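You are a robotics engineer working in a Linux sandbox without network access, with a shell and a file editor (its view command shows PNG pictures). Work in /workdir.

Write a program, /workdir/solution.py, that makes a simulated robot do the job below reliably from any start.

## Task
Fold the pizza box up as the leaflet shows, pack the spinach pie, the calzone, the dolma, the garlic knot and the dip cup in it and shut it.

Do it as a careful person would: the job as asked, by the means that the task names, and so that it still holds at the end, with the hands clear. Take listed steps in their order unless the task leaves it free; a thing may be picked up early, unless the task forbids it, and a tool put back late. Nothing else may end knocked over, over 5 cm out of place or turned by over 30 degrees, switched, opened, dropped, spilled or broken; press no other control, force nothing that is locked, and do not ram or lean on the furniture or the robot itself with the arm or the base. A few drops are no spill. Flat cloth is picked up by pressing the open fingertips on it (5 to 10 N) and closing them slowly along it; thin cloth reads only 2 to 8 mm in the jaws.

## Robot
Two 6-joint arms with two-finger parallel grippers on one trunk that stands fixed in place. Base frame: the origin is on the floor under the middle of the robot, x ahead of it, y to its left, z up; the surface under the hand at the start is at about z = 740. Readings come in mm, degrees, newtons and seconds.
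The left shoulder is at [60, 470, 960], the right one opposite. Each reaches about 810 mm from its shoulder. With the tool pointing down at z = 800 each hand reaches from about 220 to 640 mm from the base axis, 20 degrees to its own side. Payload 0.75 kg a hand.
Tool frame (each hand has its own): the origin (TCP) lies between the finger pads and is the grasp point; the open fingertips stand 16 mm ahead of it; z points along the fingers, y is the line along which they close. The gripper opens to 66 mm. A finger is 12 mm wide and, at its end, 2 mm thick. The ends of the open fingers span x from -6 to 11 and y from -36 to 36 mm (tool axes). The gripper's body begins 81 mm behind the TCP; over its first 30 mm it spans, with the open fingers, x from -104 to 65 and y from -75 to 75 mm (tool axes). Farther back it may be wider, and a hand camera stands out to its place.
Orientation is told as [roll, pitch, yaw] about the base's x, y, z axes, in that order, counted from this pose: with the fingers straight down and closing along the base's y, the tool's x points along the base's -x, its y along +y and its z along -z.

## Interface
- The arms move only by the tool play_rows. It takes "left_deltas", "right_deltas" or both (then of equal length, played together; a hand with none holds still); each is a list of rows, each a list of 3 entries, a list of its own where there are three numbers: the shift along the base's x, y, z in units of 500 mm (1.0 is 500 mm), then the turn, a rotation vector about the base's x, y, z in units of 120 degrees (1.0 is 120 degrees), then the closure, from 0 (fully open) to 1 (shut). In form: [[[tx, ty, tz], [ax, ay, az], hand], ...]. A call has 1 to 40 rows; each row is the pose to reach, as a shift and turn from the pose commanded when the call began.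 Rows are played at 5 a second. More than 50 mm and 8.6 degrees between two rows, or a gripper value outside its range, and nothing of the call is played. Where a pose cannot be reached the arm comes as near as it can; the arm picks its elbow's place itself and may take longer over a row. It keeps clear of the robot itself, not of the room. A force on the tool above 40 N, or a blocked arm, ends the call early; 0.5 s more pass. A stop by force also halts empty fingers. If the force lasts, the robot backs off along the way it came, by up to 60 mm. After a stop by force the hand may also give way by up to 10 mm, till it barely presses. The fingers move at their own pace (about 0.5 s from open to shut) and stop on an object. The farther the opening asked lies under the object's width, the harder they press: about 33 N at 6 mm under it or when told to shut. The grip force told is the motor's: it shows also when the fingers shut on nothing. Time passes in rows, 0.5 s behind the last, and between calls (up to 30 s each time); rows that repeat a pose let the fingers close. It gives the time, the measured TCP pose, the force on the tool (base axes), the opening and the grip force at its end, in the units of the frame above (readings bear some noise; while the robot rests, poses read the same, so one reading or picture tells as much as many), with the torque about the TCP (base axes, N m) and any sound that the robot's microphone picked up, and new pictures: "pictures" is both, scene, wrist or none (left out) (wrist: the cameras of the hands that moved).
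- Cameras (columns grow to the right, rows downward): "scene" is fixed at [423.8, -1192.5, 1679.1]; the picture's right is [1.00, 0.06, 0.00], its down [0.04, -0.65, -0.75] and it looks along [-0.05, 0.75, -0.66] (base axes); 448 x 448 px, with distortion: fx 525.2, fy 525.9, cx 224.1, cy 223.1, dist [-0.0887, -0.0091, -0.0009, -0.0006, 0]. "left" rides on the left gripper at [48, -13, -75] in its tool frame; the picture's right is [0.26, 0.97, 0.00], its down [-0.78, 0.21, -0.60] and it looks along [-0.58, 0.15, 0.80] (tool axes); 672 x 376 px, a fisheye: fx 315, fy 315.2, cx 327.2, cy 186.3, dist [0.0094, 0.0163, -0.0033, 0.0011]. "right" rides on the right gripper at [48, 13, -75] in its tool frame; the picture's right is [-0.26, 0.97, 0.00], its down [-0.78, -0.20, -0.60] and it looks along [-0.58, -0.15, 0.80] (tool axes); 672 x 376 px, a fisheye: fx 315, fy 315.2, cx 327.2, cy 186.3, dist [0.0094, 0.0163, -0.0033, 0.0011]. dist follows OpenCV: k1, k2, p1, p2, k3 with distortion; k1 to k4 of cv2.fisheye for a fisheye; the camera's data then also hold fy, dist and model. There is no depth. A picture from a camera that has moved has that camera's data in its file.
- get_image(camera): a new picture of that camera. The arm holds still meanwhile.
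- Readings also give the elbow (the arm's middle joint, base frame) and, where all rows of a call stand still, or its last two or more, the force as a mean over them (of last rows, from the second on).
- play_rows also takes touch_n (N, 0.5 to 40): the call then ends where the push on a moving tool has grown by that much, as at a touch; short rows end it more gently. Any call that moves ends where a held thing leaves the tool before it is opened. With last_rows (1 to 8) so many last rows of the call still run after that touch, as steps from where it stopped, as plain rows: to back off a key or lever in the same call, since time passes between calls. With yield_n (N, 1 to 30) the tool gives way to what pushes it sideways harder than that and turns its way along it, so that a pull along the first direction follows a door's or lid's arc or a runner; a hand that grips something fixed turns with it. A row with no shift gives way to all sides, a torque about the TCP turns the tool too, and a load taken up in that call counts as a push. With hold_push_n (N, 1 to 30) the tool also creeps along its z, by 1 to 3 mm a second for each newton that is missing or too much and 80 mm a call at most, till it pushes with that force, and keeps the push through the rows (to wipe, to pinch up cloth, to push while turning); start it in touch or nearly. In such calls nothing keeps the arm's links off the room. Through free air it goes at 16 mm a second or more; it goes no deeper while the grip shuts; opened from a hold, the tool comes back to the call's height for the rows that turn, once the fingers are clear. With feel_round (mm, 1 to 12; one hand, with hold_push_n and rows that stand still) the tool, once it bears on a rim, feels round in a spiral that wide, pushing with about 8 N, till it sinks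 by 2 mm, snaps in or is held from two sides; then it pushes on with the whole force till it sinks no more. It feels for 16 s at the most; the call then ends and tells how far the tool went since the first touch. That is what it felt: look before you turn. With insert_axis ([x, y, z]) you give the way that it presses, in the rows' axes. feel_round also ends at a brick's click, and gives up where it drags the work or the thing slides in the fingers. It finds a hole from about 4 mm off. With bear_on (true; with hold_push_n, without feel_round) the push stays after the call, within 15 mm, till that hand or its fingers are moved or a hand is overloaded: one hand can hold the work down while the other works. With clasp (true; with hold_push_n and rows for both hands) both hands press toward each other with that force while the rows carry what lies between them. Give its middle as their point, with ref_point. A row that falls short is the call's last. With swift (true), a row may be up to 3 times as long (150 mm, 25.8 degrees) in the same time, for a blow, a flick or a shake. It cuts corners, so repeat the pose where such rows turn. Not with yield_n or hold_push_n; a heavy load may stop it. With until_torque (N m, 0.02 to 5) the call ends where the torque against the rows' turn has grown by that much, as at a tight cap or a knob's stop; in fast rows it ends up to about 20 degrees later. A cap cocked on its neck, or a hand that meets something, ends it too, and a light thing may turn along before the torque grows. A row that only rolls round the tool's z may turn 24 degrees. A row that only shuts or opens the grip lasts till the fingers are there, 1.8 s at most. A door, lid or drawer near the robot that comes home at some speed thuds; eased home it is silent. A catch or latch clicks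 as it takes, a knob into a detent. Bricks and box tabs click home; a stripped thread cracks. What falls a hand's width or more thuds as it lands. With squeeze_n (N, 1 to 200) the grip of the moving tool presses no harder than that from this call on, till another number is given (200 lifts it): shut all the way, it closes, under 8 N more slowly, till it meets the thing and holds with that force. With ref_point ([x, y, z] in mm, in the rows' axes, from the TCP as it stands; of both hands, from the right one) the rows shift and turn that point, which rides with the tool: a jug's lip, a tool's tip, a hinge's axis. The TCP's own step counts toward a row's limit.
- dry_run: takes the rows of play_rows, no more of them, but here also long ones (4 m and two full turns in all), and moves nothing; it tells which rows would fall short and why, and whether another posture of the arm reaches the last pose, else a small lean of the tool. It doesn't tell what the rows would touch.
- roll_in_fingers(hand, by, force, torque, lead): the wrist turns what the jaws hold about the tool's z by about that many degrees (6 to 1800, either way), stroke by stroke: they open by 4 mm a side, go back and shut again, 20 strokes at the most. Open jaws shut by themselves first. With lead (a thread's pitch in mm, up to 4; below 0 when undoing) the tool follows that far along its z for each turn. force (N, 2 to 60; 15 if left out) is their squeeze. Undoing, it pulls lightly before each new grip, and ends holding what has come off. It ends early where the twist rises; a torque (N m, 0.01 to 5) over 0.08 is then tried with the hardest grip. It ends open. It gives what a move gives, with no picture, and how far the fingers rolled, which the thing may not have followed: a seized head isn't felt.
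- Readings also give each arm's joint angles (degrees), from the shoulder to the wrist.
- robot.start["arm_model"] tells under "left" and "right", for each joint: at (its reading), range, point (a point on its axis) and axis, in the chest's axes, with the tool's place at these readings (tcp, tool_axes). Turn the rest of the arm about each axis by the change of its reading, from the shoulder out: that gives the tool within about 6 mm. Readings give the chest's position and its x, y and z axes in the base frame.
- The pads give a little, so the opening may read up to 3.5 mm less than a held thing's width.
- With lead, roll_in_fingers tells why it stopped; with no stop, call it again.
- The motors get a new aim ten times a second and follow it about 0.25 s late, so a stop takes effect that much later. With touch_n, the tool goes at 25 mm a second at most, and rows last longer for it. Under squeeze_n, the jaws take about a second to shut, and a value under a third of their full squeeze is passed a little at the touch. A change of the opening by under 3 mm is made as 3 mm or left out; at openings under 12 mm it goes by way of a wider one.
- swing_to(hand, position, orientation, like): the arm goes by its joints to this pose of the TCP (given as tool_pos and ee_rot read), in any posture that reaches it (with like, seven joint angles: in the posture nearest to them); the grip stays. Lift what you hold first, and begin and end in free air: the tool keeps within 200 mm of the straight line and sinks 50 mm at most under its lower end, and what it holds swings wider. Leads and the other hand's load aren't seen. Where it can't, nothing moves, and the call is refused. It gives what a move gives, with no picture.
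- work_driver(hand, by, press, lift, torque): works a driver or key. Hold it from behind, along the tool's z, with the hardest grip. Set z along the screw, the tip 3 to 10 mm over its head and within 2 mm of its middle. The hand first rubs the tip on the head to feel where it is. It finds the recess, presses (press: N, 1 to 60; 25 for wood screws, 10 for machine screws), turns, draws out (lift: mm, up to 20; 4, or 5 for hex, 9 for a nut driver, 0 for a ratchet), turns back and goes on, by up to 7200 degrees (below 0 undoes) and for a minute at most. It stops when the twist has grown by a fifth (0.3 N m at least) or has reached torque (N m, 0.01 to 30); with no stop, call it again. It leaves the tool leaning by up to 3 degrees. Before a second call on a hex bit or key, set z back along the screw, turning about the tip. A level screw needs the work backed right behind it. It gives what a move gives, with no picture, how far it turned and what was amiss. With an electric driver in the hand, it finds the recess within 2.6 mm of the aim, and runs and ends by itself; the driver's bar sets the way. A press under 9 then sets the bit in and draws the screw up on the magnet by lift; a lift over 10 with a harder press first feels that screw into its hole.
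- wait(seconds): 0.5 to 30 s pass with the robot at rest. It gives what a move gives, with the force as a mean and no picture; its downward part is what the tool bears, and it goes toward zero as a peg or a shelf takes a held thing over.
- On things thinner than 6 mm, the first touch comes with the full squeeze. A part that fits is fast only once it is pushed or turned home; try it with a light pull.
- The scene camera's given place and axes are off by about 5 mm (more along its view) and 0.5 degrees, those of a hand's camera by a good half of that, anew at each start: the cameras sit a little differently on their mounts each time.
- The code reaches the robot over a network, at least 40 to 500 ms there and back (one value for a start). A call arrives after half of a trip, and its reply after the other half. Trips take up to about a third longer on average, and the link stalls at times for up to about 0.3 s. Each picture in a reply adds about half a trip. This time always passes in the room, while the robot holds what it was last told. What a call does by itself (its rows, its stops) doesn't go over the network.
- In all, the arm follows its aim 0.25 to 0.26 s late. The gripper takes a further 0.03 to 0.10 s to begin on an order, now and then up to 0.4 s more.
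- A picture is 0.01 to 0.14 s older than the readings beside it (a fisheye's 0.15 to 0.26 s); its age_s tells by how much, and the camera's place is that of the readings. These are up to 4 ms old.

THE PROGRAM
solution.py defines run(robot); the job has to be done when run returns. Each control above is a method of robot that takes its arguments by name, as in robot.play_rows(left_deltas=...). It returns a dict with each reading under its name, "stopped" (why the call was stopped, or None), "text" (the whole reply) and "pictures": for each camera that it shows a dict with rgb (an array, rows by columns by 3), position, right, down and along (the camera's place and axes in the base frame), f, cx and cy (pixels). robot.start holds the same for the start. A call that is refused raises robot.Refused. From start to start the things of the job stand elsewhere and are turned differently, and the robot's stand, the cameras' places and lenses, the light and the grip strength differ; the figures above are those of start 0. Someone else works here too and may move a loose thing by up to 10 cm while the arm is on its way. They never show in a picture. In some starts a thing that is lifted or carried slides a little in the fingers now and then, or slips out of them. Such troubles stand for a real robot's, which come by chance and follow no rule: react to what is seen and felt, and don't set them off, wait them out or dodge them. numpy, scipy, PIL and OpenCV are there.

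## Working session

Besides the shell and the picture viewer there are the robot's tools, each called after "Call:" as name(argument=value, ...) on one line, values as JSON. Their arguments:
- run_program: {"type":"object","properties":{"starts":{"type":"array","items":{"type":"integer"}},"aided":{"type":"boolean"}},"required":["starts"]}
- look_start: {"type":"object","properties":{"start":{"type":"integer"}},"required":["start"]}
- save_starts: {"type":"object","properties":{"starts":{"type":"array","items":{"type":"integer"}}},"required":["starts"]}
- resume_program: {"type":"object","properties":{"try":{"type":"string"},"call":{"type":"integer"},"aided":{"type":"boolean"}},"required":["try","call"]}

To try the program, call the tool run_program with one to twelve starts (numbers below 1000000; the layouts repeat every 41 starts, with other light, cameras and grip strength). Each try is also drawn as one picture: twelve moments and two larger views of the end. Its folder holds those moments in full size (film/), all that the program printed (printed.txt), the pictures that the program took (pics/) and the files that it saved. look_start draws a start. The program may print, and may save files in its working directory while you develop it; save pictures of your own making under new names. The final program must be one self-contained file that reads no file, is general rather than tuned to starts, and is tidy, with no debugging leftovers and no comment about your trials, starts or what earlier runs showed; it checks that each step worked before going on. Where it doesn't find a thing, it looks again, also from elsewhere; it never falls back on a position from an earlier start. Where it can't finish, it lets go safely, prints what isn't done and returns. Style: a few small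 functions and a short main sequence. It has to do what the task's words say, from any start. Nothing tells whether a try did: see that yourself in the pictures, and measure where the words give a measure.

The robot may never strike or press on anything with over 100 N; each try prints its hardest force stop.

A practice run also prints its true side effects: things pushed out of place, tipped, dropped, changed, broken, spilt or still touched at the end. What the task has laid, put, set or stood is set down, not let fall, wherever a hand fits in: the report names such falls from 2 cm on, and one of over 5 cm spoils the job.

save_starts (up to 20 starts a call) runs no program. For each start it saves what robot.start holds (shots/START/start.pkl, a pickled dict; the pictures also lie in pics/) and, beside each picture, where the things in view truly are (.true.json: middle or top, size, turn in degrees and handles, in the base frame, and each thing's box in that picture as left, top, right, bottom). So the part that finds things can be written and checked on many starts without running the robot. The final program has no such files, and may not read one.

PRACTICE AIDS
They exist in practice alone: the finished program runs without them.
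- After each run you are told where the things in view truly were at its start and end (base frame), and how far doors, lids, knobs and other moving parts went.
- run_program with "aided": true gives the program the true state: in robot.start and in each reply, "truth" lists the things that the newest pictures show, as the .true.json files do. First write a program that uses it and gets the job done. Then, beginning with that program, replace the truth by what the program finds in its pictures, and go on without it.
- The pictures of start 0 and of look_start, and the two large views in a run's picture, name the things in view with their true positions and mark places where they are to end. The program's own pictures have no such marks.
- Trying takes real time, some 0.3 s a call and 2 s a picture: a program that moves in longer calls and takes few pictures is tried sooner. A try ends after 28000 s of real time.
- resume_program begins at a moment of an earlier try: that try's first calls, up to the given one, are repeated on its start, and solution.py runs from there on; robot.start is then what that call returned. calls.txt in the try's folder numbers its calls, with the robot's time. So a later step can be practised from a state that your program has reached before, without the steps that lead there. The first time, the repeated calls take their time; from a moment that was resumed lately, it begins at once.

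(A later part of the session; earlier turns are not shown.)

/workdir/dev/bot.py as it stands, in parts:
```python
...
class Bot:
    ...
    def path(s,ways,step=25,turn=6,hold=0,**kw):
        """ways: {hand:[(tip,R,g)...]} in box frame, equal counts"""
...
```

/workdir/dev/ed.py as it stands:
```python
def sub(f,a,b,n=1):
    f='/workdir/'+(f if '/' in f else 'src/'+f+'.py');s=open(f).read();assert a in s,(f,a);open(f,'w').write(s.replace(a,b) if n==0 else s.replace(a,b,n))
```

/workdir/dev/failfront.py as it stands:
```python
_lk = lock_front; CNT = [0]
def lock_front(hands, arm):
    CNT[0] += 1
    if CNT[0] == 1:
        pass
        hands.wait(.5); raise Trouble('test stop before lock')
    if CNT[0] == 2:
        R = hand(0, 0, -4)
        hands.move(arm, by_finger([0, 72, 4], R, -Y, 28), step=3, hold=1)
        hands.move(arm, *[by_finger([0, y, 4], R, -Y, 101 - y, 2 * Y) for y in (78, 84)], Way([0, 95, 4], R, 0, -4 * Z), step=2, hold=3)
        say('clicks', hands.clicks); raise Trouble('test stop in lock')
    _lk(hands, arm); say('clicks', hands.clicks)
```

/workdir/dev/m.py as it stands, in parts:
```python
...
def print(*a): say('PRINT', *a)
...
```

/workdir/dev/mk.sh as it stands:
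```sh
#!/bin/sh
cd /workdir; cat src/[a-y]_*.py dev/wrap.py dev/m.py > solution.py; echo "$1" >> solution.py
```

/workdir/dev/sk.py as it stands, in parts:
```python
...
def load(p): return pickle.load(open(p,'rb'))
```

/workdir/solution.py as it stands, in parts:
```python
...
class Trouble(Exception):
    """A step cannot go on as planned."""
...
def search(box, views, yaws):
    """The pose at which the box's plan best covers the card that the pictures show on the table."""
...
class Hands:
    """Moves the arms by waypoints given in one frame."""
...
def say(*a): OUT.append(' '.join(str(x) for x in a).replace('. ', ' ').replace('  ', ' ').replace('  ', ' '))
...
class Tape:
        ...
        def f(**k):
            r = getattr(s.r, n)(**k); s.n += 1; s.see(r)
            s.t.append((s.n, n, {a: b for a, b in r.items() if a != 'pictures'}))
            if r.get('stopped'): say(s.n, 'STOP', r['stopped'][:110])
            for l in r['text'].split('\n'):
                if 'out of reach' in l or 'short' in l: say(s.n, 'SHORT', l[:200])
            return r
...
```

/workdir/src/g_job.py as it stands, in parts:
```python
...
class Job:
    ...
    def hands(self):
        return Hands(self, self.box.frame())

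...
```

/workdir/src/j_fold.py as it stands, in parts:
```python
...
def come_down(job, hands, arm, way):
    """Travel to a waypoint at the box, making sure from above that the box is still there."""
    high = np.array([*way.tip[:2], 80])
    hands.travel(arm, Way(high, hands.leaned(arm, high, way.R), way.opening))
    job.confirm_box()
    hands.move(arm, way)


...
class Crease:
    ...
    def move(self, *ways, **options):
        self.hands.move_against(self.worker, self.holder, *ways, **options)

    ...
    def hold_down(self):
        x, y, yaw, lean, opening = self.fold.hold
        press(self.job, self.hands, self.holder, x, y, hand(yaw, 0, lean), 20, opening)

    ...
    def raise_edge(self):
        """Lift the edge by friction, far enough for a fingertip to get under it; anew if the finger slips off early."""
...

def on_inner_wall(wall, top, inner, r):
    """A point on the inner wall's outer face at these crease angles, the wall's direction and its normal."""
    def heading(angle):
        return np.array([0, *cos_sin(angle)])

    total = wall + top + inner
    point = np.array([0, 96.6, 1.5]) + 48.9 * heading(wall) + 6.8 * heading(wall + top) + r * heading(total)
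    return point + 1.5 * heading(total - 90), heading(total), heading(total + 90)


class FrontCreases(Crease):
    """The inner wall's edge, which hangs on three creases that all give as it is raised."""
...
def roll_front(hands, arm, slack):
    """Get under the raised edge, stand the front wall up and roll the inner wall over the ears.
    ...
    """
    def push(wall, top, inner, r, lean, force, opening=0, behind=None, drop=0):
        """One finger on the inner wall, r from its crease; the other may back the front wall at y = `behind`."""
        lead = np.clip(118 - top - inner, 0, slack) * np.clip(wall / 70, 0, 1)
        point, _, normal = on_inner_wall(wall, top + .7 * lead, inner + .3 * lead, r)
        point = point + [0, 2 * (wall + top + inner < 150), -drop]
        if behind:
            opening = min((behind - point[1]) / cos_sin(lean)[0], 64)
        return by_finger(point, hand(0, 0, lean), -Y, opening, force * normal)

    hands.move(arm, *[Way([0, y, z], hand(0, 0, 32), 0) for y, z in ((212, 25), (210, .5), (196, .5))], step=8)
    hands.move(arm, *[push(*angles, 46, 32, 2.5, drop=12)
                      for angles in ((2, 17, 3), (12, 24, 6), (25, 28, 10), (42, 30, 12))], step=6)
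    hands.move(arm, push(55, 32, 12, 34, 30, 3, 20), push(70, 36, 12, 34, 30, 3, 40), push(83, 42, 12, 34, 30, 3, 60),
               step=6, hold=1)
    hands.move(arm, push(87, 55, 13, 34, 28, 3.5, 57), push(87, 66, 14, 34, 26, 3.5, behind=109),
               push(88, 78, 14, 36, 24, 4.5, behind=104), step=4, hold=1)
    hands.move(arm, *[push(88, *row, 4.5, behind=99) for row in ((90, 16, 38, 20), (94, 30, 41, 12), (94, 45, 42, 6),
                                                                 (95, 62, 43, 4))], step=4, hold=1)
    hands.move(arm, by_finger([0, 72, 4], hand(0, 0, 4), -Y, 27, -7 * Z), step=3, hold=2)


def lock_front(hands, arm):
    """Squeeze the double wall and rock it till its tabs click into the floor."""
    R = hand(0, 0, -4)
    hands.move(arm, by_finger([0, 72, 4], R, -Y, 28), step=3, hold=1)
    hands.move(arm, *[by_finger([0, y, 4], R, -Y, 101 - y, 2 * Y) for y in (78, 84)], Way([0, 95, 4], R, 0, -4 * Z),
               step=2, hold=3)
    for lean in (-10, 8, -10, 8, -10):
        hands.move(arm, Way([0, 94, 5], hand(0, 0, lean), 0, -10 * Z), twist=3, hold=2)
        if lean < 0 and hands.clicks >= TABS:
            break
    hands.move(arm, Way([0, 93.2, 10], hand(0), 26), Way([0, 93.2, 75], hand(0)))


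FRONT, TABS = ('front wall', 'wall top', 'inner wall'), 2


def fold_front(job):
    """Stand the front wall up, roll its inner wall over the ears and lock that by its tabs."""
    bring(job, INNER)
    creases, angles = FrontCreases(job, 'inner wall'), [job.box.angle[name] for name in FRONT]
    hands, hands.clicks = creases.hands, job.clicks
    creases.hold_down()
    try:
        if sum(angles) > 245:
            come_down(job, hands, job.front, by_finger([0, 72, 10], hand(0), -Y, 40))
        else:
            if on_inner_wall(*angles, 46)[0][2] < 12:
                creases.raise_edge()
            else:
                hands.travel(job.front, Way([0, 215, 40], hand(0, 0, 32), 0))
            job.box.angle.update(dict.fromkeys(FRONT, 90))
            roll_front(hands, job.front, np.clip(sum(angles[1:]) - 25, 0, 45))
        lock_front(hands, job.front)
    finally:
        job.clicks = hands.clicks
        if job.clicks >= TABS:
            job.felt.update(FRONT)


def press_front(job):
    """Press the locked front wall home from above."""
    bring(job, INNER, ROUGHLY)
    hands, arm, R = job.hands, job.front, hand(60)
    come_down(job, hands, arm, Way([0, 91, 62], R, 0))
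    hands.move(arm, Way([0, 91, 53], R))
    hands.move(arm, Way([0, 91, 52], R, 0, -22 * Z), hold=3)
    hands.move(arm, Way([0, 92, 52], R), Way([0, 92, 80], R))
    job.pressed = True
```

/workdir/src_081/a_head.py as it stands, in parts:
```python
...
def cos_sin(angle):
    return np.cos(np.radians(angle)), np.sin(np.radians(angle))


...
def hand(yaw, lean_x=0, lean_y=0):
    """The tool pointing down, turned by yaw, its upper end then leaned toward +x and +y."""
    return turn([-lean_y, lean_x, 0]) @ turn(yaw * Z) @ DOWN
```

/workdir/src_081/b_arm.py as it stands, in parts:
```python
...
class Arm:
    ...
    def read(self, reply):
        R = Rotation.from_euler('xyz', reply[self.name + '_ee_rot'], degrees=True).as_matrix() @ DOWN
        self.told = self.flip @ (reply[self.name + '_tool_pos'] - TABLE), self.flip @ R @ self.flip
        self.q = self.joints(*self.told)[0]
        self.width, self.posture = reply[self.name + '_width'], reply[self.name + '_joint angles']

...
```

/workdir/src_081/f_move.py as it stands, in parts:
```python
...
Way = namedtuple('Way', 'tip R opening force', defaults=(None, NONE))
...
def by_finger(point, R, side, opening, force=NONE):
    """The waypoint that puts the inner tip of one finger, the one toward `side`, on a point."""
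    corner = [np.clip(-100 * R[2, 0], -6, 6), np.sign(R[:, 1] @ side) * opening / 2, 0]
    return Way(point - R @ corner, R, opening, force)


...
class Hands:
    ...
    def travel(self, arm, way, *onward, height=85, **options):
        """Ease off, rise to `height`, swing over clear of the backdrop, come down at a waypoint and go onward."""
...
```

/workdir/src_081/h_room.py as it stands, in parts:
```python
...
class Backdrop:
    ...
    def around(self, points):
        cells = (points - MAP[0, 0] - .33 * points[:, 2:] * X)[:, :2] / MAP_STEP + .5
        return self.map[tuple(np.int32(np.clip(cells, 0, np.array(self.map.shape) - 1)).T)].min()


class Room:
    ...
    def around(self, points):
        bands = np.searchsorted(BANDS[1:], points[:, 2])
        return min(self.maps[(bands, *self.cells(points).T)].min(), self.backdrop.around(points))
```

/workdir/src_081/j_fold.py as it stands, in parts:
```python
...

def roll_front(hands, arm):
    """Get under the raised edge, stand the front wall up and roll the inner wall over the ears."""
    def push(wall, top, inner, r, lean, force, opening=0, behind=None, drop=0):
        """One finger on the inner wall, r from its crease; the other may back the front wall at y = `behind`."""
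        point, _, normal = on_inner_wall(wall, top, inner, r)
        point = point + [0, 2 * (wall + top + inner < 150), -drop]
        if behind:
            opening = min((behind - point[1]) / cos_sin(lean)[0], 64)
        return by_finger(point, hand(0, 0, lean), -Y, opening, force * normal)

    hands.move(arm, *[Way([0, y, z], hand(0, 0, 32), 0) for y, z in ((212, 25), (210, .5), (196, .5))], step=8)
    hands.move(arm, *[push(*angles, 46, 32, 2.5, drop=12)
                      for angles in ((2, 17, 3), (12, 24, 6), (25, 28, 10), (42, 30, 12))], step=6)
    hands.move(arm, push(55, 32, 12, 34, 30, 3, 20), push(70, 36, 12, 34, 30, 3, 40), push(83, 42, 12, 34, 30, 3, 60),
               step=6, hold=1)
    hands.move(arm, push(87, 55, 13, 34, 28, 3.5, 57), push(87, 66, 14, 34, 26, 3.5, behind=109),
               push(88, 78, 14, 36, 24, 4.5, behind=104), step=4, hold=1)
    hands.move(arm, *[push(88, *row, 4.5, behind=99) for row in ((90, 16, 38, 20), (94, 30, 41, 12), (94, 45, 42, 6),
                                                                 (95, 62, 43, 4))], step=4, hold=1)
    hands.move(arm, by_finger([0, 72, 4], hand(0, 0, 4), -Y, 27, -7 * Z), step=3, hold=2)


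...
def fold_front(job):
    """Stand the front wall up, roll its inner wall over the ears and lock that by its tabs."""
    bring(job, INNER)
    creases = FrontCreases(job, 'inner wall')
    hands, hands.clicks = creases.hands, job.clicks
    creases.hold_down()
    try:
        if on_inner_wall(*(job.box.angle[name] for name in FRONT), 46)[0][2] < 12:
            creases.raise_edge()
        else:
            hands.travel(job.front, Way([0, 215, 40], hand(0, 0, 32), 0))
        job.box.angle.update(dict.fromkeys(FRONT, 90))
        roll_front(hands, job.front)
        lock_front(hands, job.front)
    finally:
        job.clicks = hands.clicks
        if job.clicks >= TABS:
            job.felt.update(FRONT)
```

```bash
cd /workdir && cut -c1-150 runs/091_start1/out.txt; python3 - <<'P'
import re
L=open('/workdir/runs/091_start1/log.txt').read().split('\n')
for a,b in zip(L,L[1:]):
    if re.match(r'\d+ F',a): print(a[:70],re.findall(r'(?:fw|wt|iw)=-?\d+',b) if b.startswith(' ') else '')
P
```

```text
edge 180.0
272 == roll the front wall in
308 fit 562 0.001 [355 131 0.] [3 3.1 0 ] fw=10/13 wt=72/80 iw=93/32
GAVE UP could not roll the front wall in in 1 tries
MF 2 0.0 0.0
308 calls 39 s real
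278 F [ -0 215 40.] e[ 0.4 -0 1.7] F[0 0 0.] w0.0  ['fw=50', 'iw=32', 'wt=55']
279 F [ -0 212 25.] e[-1 0.5 0.4] F[0 0 0.] w0.0  ['fw=50', 'iw=32', 'wt=55']
280 F [ 0 210 0.] e[-1.8 0.3 -0.6] F[0 0 0.] w0.0  ['fw=50', 'iw=32', 'wt=55']
281 F [ 0 196 0.] e[-2.2 0.9 -0.2] F[0 0 0.] w0.0  ['fw=50', 'iw=32', 'wt=55']
282 F [ 0 197 10.] e[ 0.6 -0.6 2.4] F[ 0 -1 2.] w0.0  ['fw=50', 'iw=32', 'wt=55']
283 F [ 0 182 38.] e[-0.8 -2.7 0.1] F[-0 -2 2.] w0.0  ['fw=50', 'iw=32', 'wt=55']
284 F [ -0 156 61.] e[-1.9 -3.4 0.2] F[-0 -2 0.] w0.0  ['fw=50', 'iw=32', 'wt=55']
285 F [ 0 120 73.] e[-3.1 -2.3 -0.2] F[-0 -2 -1.] w0.0  ['fw=50', 'iw=32', 'wt=55']
286 F [ -0 110 68.] e[-3.3 -1.9 -1.6] F[ 0 -2 -2.] w19.9  ['fw=50', 'iw=32', 'wt=55']
287 F [ 0 96 53.] e[-2.2 3.8 1.8] F[-0 -1 -3.] w40.3  ['fw=51', 'iw=17', 'wt=98']
288 F [-0 90 38.] e[ 3.5 9.4 -2.2] F[-0 0 -3.] w60.8  ['fw=10', 'iw=40', 'wt=114']
289 F [ 0 85 28.] e[ 3 7.7 -1.7] F[ 0 1 -3.] w56.8  ['iw=47', 'wt=123']
290 F [ 0 85 26.] e[ 3 7.1 -1.2] F[ 0 1 -3.] w54.0  ['iw=47', 'wt=123']
291 F [ 0 81 25.] e[ 2.8 7.8 -2.8] F[ 0 2 -4.] w50.4  ['iw=47', 'wt=125']
292 F [ 0 78 27.] e[ 1.2 7.2 -3 ] F[ 0 2 -4.] w45.4  ['fw=7', 'iw=47', 'wt=123']
293 F [-0 77 25.] e[ 1.2 6.5 -3.6] F[-0 2 -4.] w45.4  ['fw=8', 'iw=47', 'wt=121']
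294 F [ 0 80 18.] e[ 1.5 5.3 -2.2] F[-0 3 -3.] w37.0  ['fw=2', 'iw=50', 'wt=121']
295 F [-0 85 11.] e[ 1.7 4.5 -1.8] F[-0 4 -2.] w26.6  ['iw=55', 'wt=126']
296 F [-0 85 3.] e[1.4 3.8 4.2] F[ 0 0 -7.] w28.0  ['iw=51', 'wt=132']
297 F [ 0 86 5.] e[1.7 3.5 0.5] F[0 0 0.] w27.4  ['iw=50', 'wt=132']
298 F [ 0 95 4.] e[ 2.4 -1.3 2.4] F[ 0 0 -4.] w0.0  ['fw=5', 'iw=49', 'wt=133']
299 F [ 0 94 5.] e[2.4 0.1 1.1] F[ 0 0 -10.] w0.0  ['iw=49', 'wt=134']
300 F [ 0 94 5.] e[2 0.6 1.1] F[ 0 0 -10.] w0.0  ['iw=49', 'wt=134']
301 F [ 0 94 5.] e[2.4 0.5 1.1] F[ 0 0 -10.] w0.0  ['iw=48', 'wt=134']
302 F [ 0 94 5.] e[2 0.9 1 ] F[ 0 0 -10.] w0.0  ['iw=48', 'wt=134']
303 F [ 0 94 5.] e[2 1.3 1.3] F[ 0 0 -10.] w0.0  ['iw=48', 'wt=134']
304 F [-0 93 75.] e[0.7 0.5 0 ] F[0 0 0.] w26.0  ['fw=6', 'iw=47', 'wt=133']
305 F [ -0 170 170.] e[ 1.7 -1.7 2 ] F[0 0 0.] w66.1  ['fw=6', 'iw=47']
```

```bash
cd /workdir/dev && cp /tmp/j_fold.bak ../src/j_fold.py && python3 - <<'P'
from ed import sub
s=open('/workdir/src/j_fold.py').read()
i=s.index('def roll_front(hands, arm):'); j=s.index('def lock_front(hands, arm):')
s=s[:i]+'''def push(wall, top, inner, r, lean, force, opening=0, behind=None, drop=0):
    """One finger on the inner wall, r from its crease; the other may back the front wall at y = `behind`."""
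    point, _, normal = on_inner_wall(wall, top, inner, r)
    point = point + [0, 2 * (wall + top + inner < 150), -drop]
    if behind:
        opening = min((behind - point[1]) / cos_sin(lean)[0], 64)
    return by_finger(point, hand(0, 0, lean), -Y, opening, force * normal)


def stand_front(hands, arm):
    """Get under the raised edge and stand the front wall up."""
    hands.move(arm, *[Way([0, y, z], hand(0, 0, 32), 0) for y, z in ((212, 25), (210, .5), (196, .5))], step=8)
    hands.move(arm, *[push(*angles, 46, 32, 2.5, drop=12)
                      for angles in ((2, 17, 3), (12, 24, 6), (25, 28, 10), (42, 30, 12))], step=6)
    hands.move(arm, push(55, 32, 12, 34, 30, 3, 20), push(70, 36, 12, 34, 30, 3, 40), push(83, 42, 12, 34, 30, 3, 60),
               step=6, hold=1)
    hands.move(arm, push(87, 55, 13, 34, 28, 3.5, 57), push(87, 66, 14, 34, 26, 3.5, behind=109),
               push(88, 78, 14, 36, 24, 4.5, behind=104), step=4, hold=1)


def stand_front_again(hands, arm):
    """A wall that has sprung back from a roll would buckle under one finger, so the other carries it up."""
    ways = [push(wall, 70, 15, 27, 120 - wall, 3, 39) for wall in (55, 65, 75, 86)]
    hands.travel(arm, Way(ways[0].tip + 50 * Y, ways[0].R, 39), height=120)
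    hands.move(arm, *ways, push(88, 78, 14, 36, 24, 4.5, behind=101), step=4, hold=1)


def roll_inner_wall(hands, arm):
    hands.move(arm, *[push(88, *row, 4.5, behind=99) for row in ((90, 16, 38, 20), (94, 30, 41, 12), (94, 45, 42, 6),
                                                                 (95, 62, 43, 4))], step=4, hold=1)
    hands.move(arm, by_finger([0, 72, 4], hand(0, 0, 4), -Y, 27, -7 * Z), step=3, hold=2)


'''+s[j:]
i=s.index("    try:\n        if sum(angles) > 245:"); j=s.index("        lock_front(hands, job.front)")
s=s[:i]+'''    try:
        if sum(angles) > 245:
            come_down(job, hands, job.front, by_finger([0, 72, 10], hand(0), -Y, 40))
        elif sum(angles[1:]) > 45:
            stand_front_again(hands, job.front)
            roll_inner_wall(hands, job.front)
        else:
            if on_inner_wall(*angles, 46)[0][2] < 12:
                creases.raise_edge()
            else:
                hands.travel(job.front, Way([0, 215, 40], hand(0, 0, 32), 0))
            job.box.angle.update(dict.fromkeys(FRONT, 90))
            stand_front(hands, job.front)
            roll_inner_wall(hands, job.front)
'''+s[j:]
open('/workdir/src/j_fold.py','w').write(s)
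P
cd /workdir; cat > dev/fw.sh <<'P'
cut -c1-150 /workdir/runs/$1_*/out.txt; python3 - $1 <<'Q'
import re,glob,sys
L=open(glob.glob('/workdir/runs/%s_*/log.txt'%sys.argv[1])[0]).read().split('\n')
for a,b in zip(L,L[1:]):
    if re.match(r'\d+ F',a) and b.startswith(' ') and 'w66' not in a: print(a[:80],*re.findall(r'(?:fw|wt|iw)=-?\d+',b))
Q
P
sh dev/mk.sh "RESUME=('090_start1',272); LAST=4; TRIES=1; TRACE=('stand_front_again','roll_inner_wall')"
```

```text
(no output)
```

Call:
resume_program(try="090_start1", call=272, aided=true)

```text
start 1: the program ran to its end; ended at 845 s after 35 calls; force stops 0; side effects: none; picture: runs/092_start1/film.png
truly, at the start (base frame, mm): pizza box middle [312.0, 33.0, 741.0], turned 162.0 degrees; spinach pie middle [380.0, 446.0, 751.0], turned -88.0 degrees; pizza box inside top [312.0, 31.0, 743.0], turned 162.0 degrees; calzone middle [462.0, 265.0, 751.0], turned -83.0 degrees; dolma middle [359.0, -425.0, 750.0], turned -80.0 degrees; garlic knot middle [297.0, -418.0, 751.0], turned 87.0 degrees; dip cup middle [581.0, 339.0, 752.0], turned 62.0 degrees; pizza box left back ear middle [385.0, -118.0, 741.0], turned to 0.0 degrees (shut 90.0, open 0.0); pizza box left lid wing middle [339.0, -229.0, 741.0], turned to 0.0 degrees (shut 90.0, open 0.0); pizza box back wall middle [275.0, -82.0, 741.0], turned to -0.0 degrees (shut 90.0, open 0.0); pizza box inner wall middle [367.0, 201.0, 741.0], turned to 0.0 degrees (shut 90.0, open 0.0); pizza box left side middle [423.0, -3.0, 741.0], turned to 0.0 degrees (shut 90.0, open 0.0); pizza box wall top middle [359.0, 175.0, 741.0], turned to -0.0 degrees (shut 90.0, open 0.0); pizza box front wall middle [350.0, 148.0, 741.0], turned to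 -0.0 degrees (shut 90.0, open 0.0); pizza box lid middle [239.0, -193.0, 741.0], turned to -0.0 degrees (shut 90.0, open 0.0); pizza box right front ear middle [240.0, 185.0, 741.0], turned to -0.0 degrees (shut 90.0, open 0.0)
truly, at the end (base frame, mm): pizza box middle [350.0, 131.0, 742.0], turned -179.0 degrees; spinach pie middle [380.0, 446.0, 751.0], turned -88.0 degrees; pizza box inside top [350.0, 130.0, 743.0], turned -179.0 degrees; calzone middle [391.0, 527.0, 751.0], turned 3.0 degrees; dolma middle [359.0, -425.0, 750.0], turned -80.0 degrees; garlic knot middle [297.0, -418.0, 751.0], turned 87.0 degrees; dip cup middle [462.0, 448.0, 752.0], turned 92.0 degrees; pizza box wall top middle [348.0, 225.0, 790.0], turned to 93.2 degrees (shut 90.0, open 0.0); pizza box front wall middle [348.0, 228.0, 766.0], turned to 89.4 degrees (shut 90.0, open 0.0); pizza box inner wall middle [348.0, 221.0, 766.0], turned to 86.0 degrees (shut 90.0, open 0.0); pizza box lid flap middle [358.0, -217.0, 742.0], turned to 0.2 degrees (shut 90.0, open 0.0); pizza box right side middle [259.0, 129.0, 766.0], turned to 90.2 degrees (shut 90.0, open 0.0); pizza box left side middle [441.0, 134.0, 766.0], turned to 90.4 degrees (shut 90.0, open 0.0); pizza box lid middle [355.0, -106.0, 741.0], turned to 0.1 degrees (shut 90.0, open 0.0); pizza box right lid wing middle [249.0, -111.0, 742.0], turned to 0.2 degrees (shut 90.0, open 0.0); pizza box left lid wing middle [462.0, -107.0, 742.0], turned to 0.2 degrees (shut 90.0, open 0.0)
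truly, parts that move: pizza box left back ear turns from 90 (shut) to 0 (open) degrees: 0 at the start, 0 to 93.9 on the way, 93.9 at the end; pizza box left lid wing turns from 90 (shut) to 0 (open) degrees: 0 at the start, 0 to 0.2 on the way, 0.2 at the end; pizza box back wall turns from 90 (shut) to 0 (open) degrees: -0 at the start, -0.1 to 0.2 on the way, -0.1 at the end; pizza box inner wall turns from 90 (shut) to 0 (open) degrees: 0 at the start, 0 to 108.9 on the way, 86 at the end; pizza box left side turns from 90 (shut) to 0 (open) degrees: 0 at the start, 0 to 90.4 on the way, 90.4 at the end; pizza box wall top turns from 90 (shut) to 0 (open) degrees: -0 at the start, -0 to 95.3 on the way, 93.2 at the end; pizza box front wall turns from 90 (shut) to 0 (open) degrees: -0 at the start, -0 to 90.5 on the way, 89.4 at the end; pizza box lid turns from 90 (shut) to 0 (open) degrees: -0 at the start, -0 to 0.1 on the way, 0.1 at the end
```

```bash
cd /workdir && sh dev/fw.sh 092
```

```text
edge 180.0
272 == roll the front wall in
296 fit 563 0.001 [353 133 1.] [2.7 2.5 0.5] fw=70/90 wt=11/80 iw=83/100
296 == press the front wall home
305 fit 574 0.001 [353 134 1.] [3 2.7 0.1] fw=70/89 wt=11/93 iw=83/86
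DONE
MF 3 0.0 0.0 0.0
307 calls 41 s real
278 F [ -0 161 48.] e[-3.4 0.5 0.9] F[0 0 0.] w38.9  fw=50 iw=32 wt=55
279 F [ -0 111 48.] e[-5.3 -1 -2 ] F[ 0 -2 -2.] w38.9  fw=54 iw=32 wt=56
280 F [ -0 101 49.] e[-3.3 -0.1 -2.7] F[ 0 -2 -3.] w38.9  fw=63 iw=33 wt=59
281 F [ 0 93 49.] e[-2.9 1.4 -2.4] F[ 0 -1 -3.] w39.2  fw=72 iw=33 wt=60
282 F [ 0 84 48.] e[-2.5 2.4 -2.2] F[-0 -0 -3.] w39.2  fw=81 iw=33 wt=62
283 F [ 0 78 43.] e[-2 2.9 -3 ] F[-0 -0 -4.] w49.0  fw=77 iw=38 wt=70
284 F [-0 77 35.] e[-1.3 3.9 -2.4] F[ 0 1 -4.] w49.3  fw=78 iw=48 wt=71
285 F [-0 77 25.] e[-0.9 3.1 -2 ] F[-0 2 -4.] w42.6  fw=84 iw=62 wt=72
286 F [ 0 80 18.] e[-1 3.8 -2.8] F[-0 3 -3.] w35.8  fw=88 iw=65 wt=84
287 F [-0 85 11.] e[-0.5 1.2 -0.5] F[-0 4 -2.] w27.4  fw=89 iw=64 wt=95
288 F [-0 85 3.] e[-0.8 -1.4 -1.2] F[ 0 0 -7.] w26.9  fw=89 iw=64 wt=95
289 F [ 0 86 5.] e[-1.2 -2 -0.2] F[0 0 0.] w27.4  fw=89 iw=63 wt=95
290 F [ 0 95 4.] e[-1.1 -2.6 0.9] F[ 0 0 -4.] w8.4  fw=90 iw=109 wt=71
291 F [ 0 94 5.] e[-0.8 -0.2 -0.5] F[ 0 0 -10.] w10.9 click, click fw=90 iw=101 wt=79
292 F [-0 93 75.] e[ 1.8 0.6 -2.4] F[0 0 0.] w26.0  fw=90 iw=100 wt=80
297 F [-0 91 80.] e[ 0.3 -0 1.2] F[0 0 0.] w0.0  fw=90 iw=100 wt=80
299 F [-0 91 62.] e[ 0.4 -0.6 0.8] F[0 0 0.] w0.0  fw=90 iw=100 wt=80
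300 F [-0 91 53.] e[-0.1 -0.5 0.8] F[0 0 0.] w0.0  fw=90 iw=100 wt=80
301 F [-0 91 52.] e[ 0.2 -0.4 -0.7] F[ 0 0 -22.] w0.0  fw=90 iw=86 wt=93
302 F [ 0 92 80.] e[-0.4 -0.4 -2.2] F[0 0 0.] w0.0  fw=89 iw=86 wt=93
303 F [ -0 170 170.] e[0.5 0.5 1 ] F[0 0 0.] w65.8  fw=89 iw=86 wt=93
306 F [330 420 240.] e[1.5 0 0.4] F[0 0 0.] w65.8  fw=89 wt=93
```

```bash
cd /workdir/dev && python3 - <<'P'
from ed import sub
s=open('/workdir/src/j_fold.py').read()
i=s.index('def roll_inner_wall(hands, arm):'); j=s.index('def lock_front(hands, arm):')
s=s[:i]+'''def roll_front(job, creases):
    """Roll the inner wall over the ears, by the strokes that the creases' present angles call for."""
    hands, arm, angles = creases.hands, job.front, [job.box.angle[name] for name in FRONT]
    if sum(angles) > 245:
        return come_down(job, hands, arm, by_finger([0, 72, 10], hand(0), -Y, 40))
    stand = stand_front_again if sum(angles[1:]) > 45 else stand_front
    if on_inner_wall(*angles, 46)[0][2] < 12:
        creases.raise_edge()
    elif stand is stand_front:
        hands.travel(arm, Way([0, 215, 40], hand(0, 0, 32), 0))
    job.box.angle.update(dict.fromkeys(FRONT, 90))
    stand(hands, arm)
    hands.move(arm, *[push(88, *row, 4.5, behind=99) for row in ((90, 16, 38, 20), (94, 30, 41, 12), (94, 45, 42, 6),
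                                                                 (95, 62, 43, 4))], step=4, hold=1)
    hands.move(arm, by_finger([0, 72, 4], hand(0, 0, 4), -Y, 27, -7 * Z), step=3, hold=2)


'''+s[j:]
i=s.index("    creases, angles = FrontCreases("); j=s.index("def press_front(job):")
s=s[:i]+'''    creases = FrontCreases(job, 'inner wall')
    hands, hands.clicks = creases.hands, job.clicks
    creases.hold_down()
    try:
        roll_front(job, creases)
        lock_front(hands, job.front)
    finally:
        job.clicks = hands.clicks
        if job.clicks >= TABS:
            job.felt.update(FRONT)
            job.box.angle.update(dict.fromkeys(FRONT, 90))


'''+s[j:]
s=s.replace("FRONT, TABS = ('front wall', 'wall top', 'inner wall'), 2\n\n\n","")
s=s.replace("def on_inner_wall(wall, top, inner, r):","FRONT, TABS = ('front wall', 'wall top', 'inner wall'), 2\n\n\ndef on_inner_wall(wall, top, inner, r):")
open('/workdir/src/j_fold.py','w').write(s)
P
cd /workdir; sh dev/mk.sh "RESUME=('080_start6',264); LAST=4"; cat dev/failfront.py >> solution.py; grep -n "clicks" src/*.py | cut -c1-130
```

```text
src/f_move.py:32:        self.clicks = 0
src/f_move.py:50:        self.clicks += (reply.get('heard') or '').count('click')
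src/g_job.py:31:        self.measured, self.pressed, self.clicks = False, False, 0
src/j_fold.py:338:        if lean < 0 and hands.clicks >= TABS:
src/j_fold.py:347:    hands, hands.clicks = creases.hands, job.clicks
src/j_fold.py:353:        job.clicks = hands.clicks
src/j_fold.py:354:        if job.clicks >= TABS:
```

Call:
resume_program(try="080_start6", call=264, aided=true)

```text
start 6: the program ran to its end; ended at 945 s after 67 calls; force stops 0; side effects: none; picture: runs/093_start6/film.png
truly, at the start (base frame, mm): pizza box middle [360.0, 45.0, 741.0], turned -5.0 degrees; spinach pie middle [592.0, 396.0, 751.0], turned -105.0 degrees; pizza box inside top [360.0, 47.0, 743.0], turned -5.0 degrees; calzone middle [573.0, 222.0, 751.0], turned -27.0 degrees; dolma middle [286.0, -213.0, 750.0], turned 4.0 degrees; garlic knot middle [409.0, -245.0, 751.0], turned 5.0 degrees; dip cup middle [233.0, 489.0, 752.0], turned 110.0 degrees; pizza box right lid wing middle [486.0, 276.0, 741.0], turned to 0.0 degrees (shut 90.0, open 0.0); pizza box lid flap middle [388.0, 393.0, 741.0], turned to 0.0 degrees (shut 90.0, open 0.0); pizza box lid middle [379.0, 282.0, 741.0], turned to 0.0 degrees (shut 90.0, open 0.0); pizza box front wall middle [350.0, -76.0, 741.0], turned to -0.0 degrees (shut 90.0, open 0.0); pizza box wall top middle [348.0, -103.0, 741.0], turned to -0.0 degrees (shut 90.0, open 0.0); pizza box inner wall middle [346.0, -131.0, 741.0], turned to 0.0 degrees (shut 90.0, open 0.0); pizza box right back ear middle [486.0, 156.0, 741.0], turned to 0.0 degrees (shut 90.0, open 0.0); pizza box left front ear middle [235.0, -67.0, 741.0], turned to -0.0 degrees (shut 90.0, open 0.0); pizza box right front ear middle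 [466.0, -86.0, 741.0], turned to -0.0 degrees (shut 90.0, open 0.0)
truly, at the end (base frame, mm): pizza box middle [359.0, -126.0, 742.0], turned 0.0 degrees; spinach pie middle [592.0, 396.0, 751.0], turned -105.0 degrees; pizza box inside top [359.0, -125.0, 743.0], turned 0.0 degrees; calzone middle [397.0, 481.0, 751.0], turned 91.0 degrees; dolma middle [324.0, -447.0, 750.0], turned 90.0 degrees; garlic knot middle [404.0, -447.0, 751.0], turned -26.0 degrees; dip cup middle [233.0, 489.0, 752.0], turned 110.0 degrees; pizza box wall top middle [360.0, -220.0, 790.0], turned to 92.1 degrees (shut 90.0, open 0.0); pizza box front wall middle [360.0, -223.0, 766.0], turned to 89.4 degrees (shut 90.0, open 0.0); pizza box left front ear middle [298.0, -220.0, 766.0], turned to 89.6 degrees (shut 90.0, open 0.0); pizza box inner wall middle [360.0, -216.0, 766.0], turned to 87.1 degrees (shut 90.0, open 0.0); pizza box lid flap middle [356.0, 222.0, 742.0], turned to 0.3 degrees (shut 90.0, open 0.0); pizza box left side middle [268.0, -127.0, 766.0], turned to 90.2 degrees (shut 90.0, open 0.0); pizza box right side middle [451.0, -126.0, 766.0], turned to 90.3 degrees (shut 90.0, open 0.0); pizza box lid middle [357.0, 111.0, 741.0], turned to 0.1 degrees (shut 90.0, open 0.0); pizza box left lid wing middle [251.0, 113.0, 742.0], turned to 0.4 degrees (shut 90.0, open 0.0)
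truly, parts that move: pizza box right lid wing turns from 90 (shut) to 0 (open) degrees: 0 at the start, 0 to 0.5 on the way, 0.4 at the end; pizza box lid flap turns from 90 (shut) to 0 (open) degrees: 0 at the start, 0 to 0.4 on the way, 0.3 at the end; pizza box lid turns from 90 (shut) to 0 (open) degrees: 0 at the start, -0.2 to 2.8 on the way, 0.1 at the end; pizza box front wall turns from 90 (shut) to 0 (open) degrees: -0 at the start, -0 to 90.5 on the way, 89.4 at the end; pizza box wall top turns from 90 (shut) to 0 (open) degrees: -0 at the start, -0 to 97.7 on the way, 92.1 at the end; pizza box inner wall turns from 90 (shut) to 0 (open) degrees: 0 at the start, 0 to 109.1 on the way, 87.1 at the end; pizza box right back ear turns from 90 (shut) to 0 (open) degrees: 0 at the start, -73.4 to 156.3 on the way, 93.2 at the end; pizza box left front ear turns from 90 (shut) to 0 (open) degrees: -0 at the start, -63.8 to 147.2 on the way, 89.6 at the end
```

```bash
cd /workdir && cut -c1-150 runs/093_*/out.txt
```

```text
edge 180.0
264 == roll the front wall in
PRINT roll the front wall in: test stop before lock
288 fit 522 0.001 [359 126 -0.] [0.2 4.2 0.6] fw=54/51 wt=0/55 iw=86/32
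288 == roll the front wall in
clicks 0
PRINT roll the front wall in: test stop in lock
304 fit 587 0.001 [360 126 -0.] [0.2 3.4 0.4] fw=88/90 wt=69/80 iw=90/99
304 == roll the front wall in
clicks 2
320 fit 538 0.001 [360 129 -0.] [0.4 3.3 0.1] fw=89/90 wt=90/81 iw=90/98
320 == press the front wall home
329 fit 476 0.001 [360 130 -0.] [0.7 3.3 0.2] fw=89/89 wt=90/92 iw=90/87
DONE
MF 8 0.0 0.0 0.0 0.0
331 calls 80 s real
```

```bash
cd /workdir && python3 - <<'P'
import pickle,glob,collections
C=collections.Counter()
for r in ('070','071','074','080'):
  for d in glob.glob('runs/%s_*'%r):
    T=pickle.load(open(d+'/tape.pkl','rb')); S=[(int(l.split()[0]),l.split('== ')[1].strip()) for l in open(d+'/out.txt') if ' == ' in l]
    for n,k,x in T:
        if x.get('heard'): C[([w for a,w in S if a<n] or ['-'])[-1][:14],k,x['heard']]+=1
print(*sorted(C.items()),sep='\n')
P
cd dev; python3 - <<'P'
from ed import sub
sub('f_move','''        self.robot, self.arms, self.backdrop, (self.origin, self.axes) = job.robot, job.arms, job.backdrop, frame
        self.clicks = 0
''','''        self.job, self.robot, self.arms, (self.origin, self.axes) = job, job.robot, job.arms, frame
''')
sub('f_move',"        self.clicks += ","        self.job.clicks += ")
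sub('f_move',"return self.backdrop.around(","return self.job.backdrop.around(")
sub('j_fold',"if lean < 0 and hands.clicks >= TABS:","if lean < 0 and hands.job.clicks >= TABS:")
sub('j_fold',"    hands, hands.clicks = creases.hands, job.clicks\n","")
sub('j_fold',"        lock_front(hands, job.front)\n","        lock_front(creases.hands, job.front)\n")
sub('j_fold',"        job.clicks = hands.clicks\n","")
sub('j_fold',"sum(angles) > 245","sum(angles) > 215")
P
sed -i 's/hands.clicks/hands.job.clicks/g' failfront.py; grep -n "backdrop" ../src/*.py | cut -c1-140
```

```text
(('roll the front', 'play_rows', 'click, click'), 36)
../src/f_move.py:131:        return self.job.backdrop.around(hand_points(Way(*self.outward(way.tip, way.R), OPEN))) > 20
../src/f_move.py:151:        """Ease off, rise to `height`, swing over clear of the backdrop, come down at a waypoint and go onward."""
../src/g_job.py:28:        self.backdrop = Backdrop(self.ground)
../src/g_job.py:136:        self.backdrop = Backdrop(self.ground)
../src/h_room.py:30:    """How far points are, sideways, from the box's walls, the foods, the robot's stand and the backdrop."""
../src/h_room.py:36:        self.backdrop, self.maps = job.backdrop, []
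../src/h_room.py:53:        return min(self.maps[(bands, *self.cells(points).T)].min(), self.backdrop.around(points))
```

```bash
cd /workdir && cat > dev/chaos.py <<'P'
RNG = [None]; ARMED = [None]
_at2 = attempt
def attempt(job, step):
    if RNG[0] is None: RNG[0] = np.random.default_rng(int(abs(job.box.pose).sum() * 100) + globals().get('SEED', 0))
    first = step.what not in SEEN; SEEN.add(step.what); w = step.what
    n = 5 if 'ear ' in w + ' ' and 'near side' not in w and 'wing' not in w else 18 if 'roll' in w else 22 if 'shut' in w else 0 if w[:4] in ('pack', 'brin', 'pres') else 11
    ARMED[0] = RNG[0].integers(2, n + 1) if first and n and any(k in w for k in ONLY) else None
    _at2(job, step); ARMED[0] = None
SEEN = set(); ONLY = globals().get('ONLY', ('',))
_pl = Hands.play
def _play(hands, rows, carrying=False, **o):
    names = [f.name for f in traceback.extract_stack()]
    if ARMED[0] is not None and not {'bring', 'locate', 'let_go'} & set(names) and (max(np.linalg.norm(a.force) for a in hands.arms) > 5 or 'tuck_flap' in names):
        ARMED[0] -= 1
        if ARMED[0] <= 0:
            n = len(next(iter(rows.values()))); k = int(RNG[0].integers(0, n))
            if k: _pl(hands, {a: r[:k] for a, r in rows.items()}, carrying, **o)
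            try: return _pl(hands, {a: r[k:] for a, r in rows.items()}, carrying, touch_n=.5, **o)
            except Trouble:
                ARMED[0] = None; say('CHAOS', [x for x in names[names.index('attempt') + 2:] if x not in ('_att', 'attempt', '<lambda>', 'move', 'move_both', '_traced', '_play', 'move_against', 'g')], k, n); raise Trouble('chaos')
    return _pl(hands, rows, carrying, **o)
Hands.play = _play
P
cat > dev/ch.sh <<'P'
python3 - $1 <<'Q'
import glob,sys,re,os
for d in sorted(glob.glob('/workdir/runs/%s_*'%sys.argv[1])):
    L=open(d+'/out.txt').read().split('\n'); print('##',os.path.basename(d),[l for l in L if 'calls' in l or l[:4] in('DONE','GAVE')])
    steps=[]
    for l in L:
        if ' == ' in l: steps.append([l.split('== ')[1],l.split()[0],[]])
        elif steps and (re.search('CHAOS|PRINT|Error|NOFIT|CARRYFAIL',l) and not l.endswith(': chaos')): steps[-1][2].append(re.sub(r"[\[\]',]|PRINT [^:]*: |CHAOS ",'',l)[:60])
        elif steps and ' fit ' in l: steps[-1][2][:]=[x for x in steps[-1][2] if x[0]!='>']+['>'+l.split(']')[-1].strip()]
    names=[s[0] for s in steps]
    for w in dict.fromkeys(names):
        S=[s for s in steps if s[0]==w]
        if len(S)>2 or any(x[0]!='>' for s in S[1:] for x in s[2]) or 'shut' in w or w==names[-1] or len(sys.argv)>2: print('  ',w[5:],*['| %s %s'%(s[1],' '.join(s[2])) for s in S])
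Q
P
sh dev/mk.sh ""; cat dev/chaos.py >> solution.py
```

```text
(no output)
```

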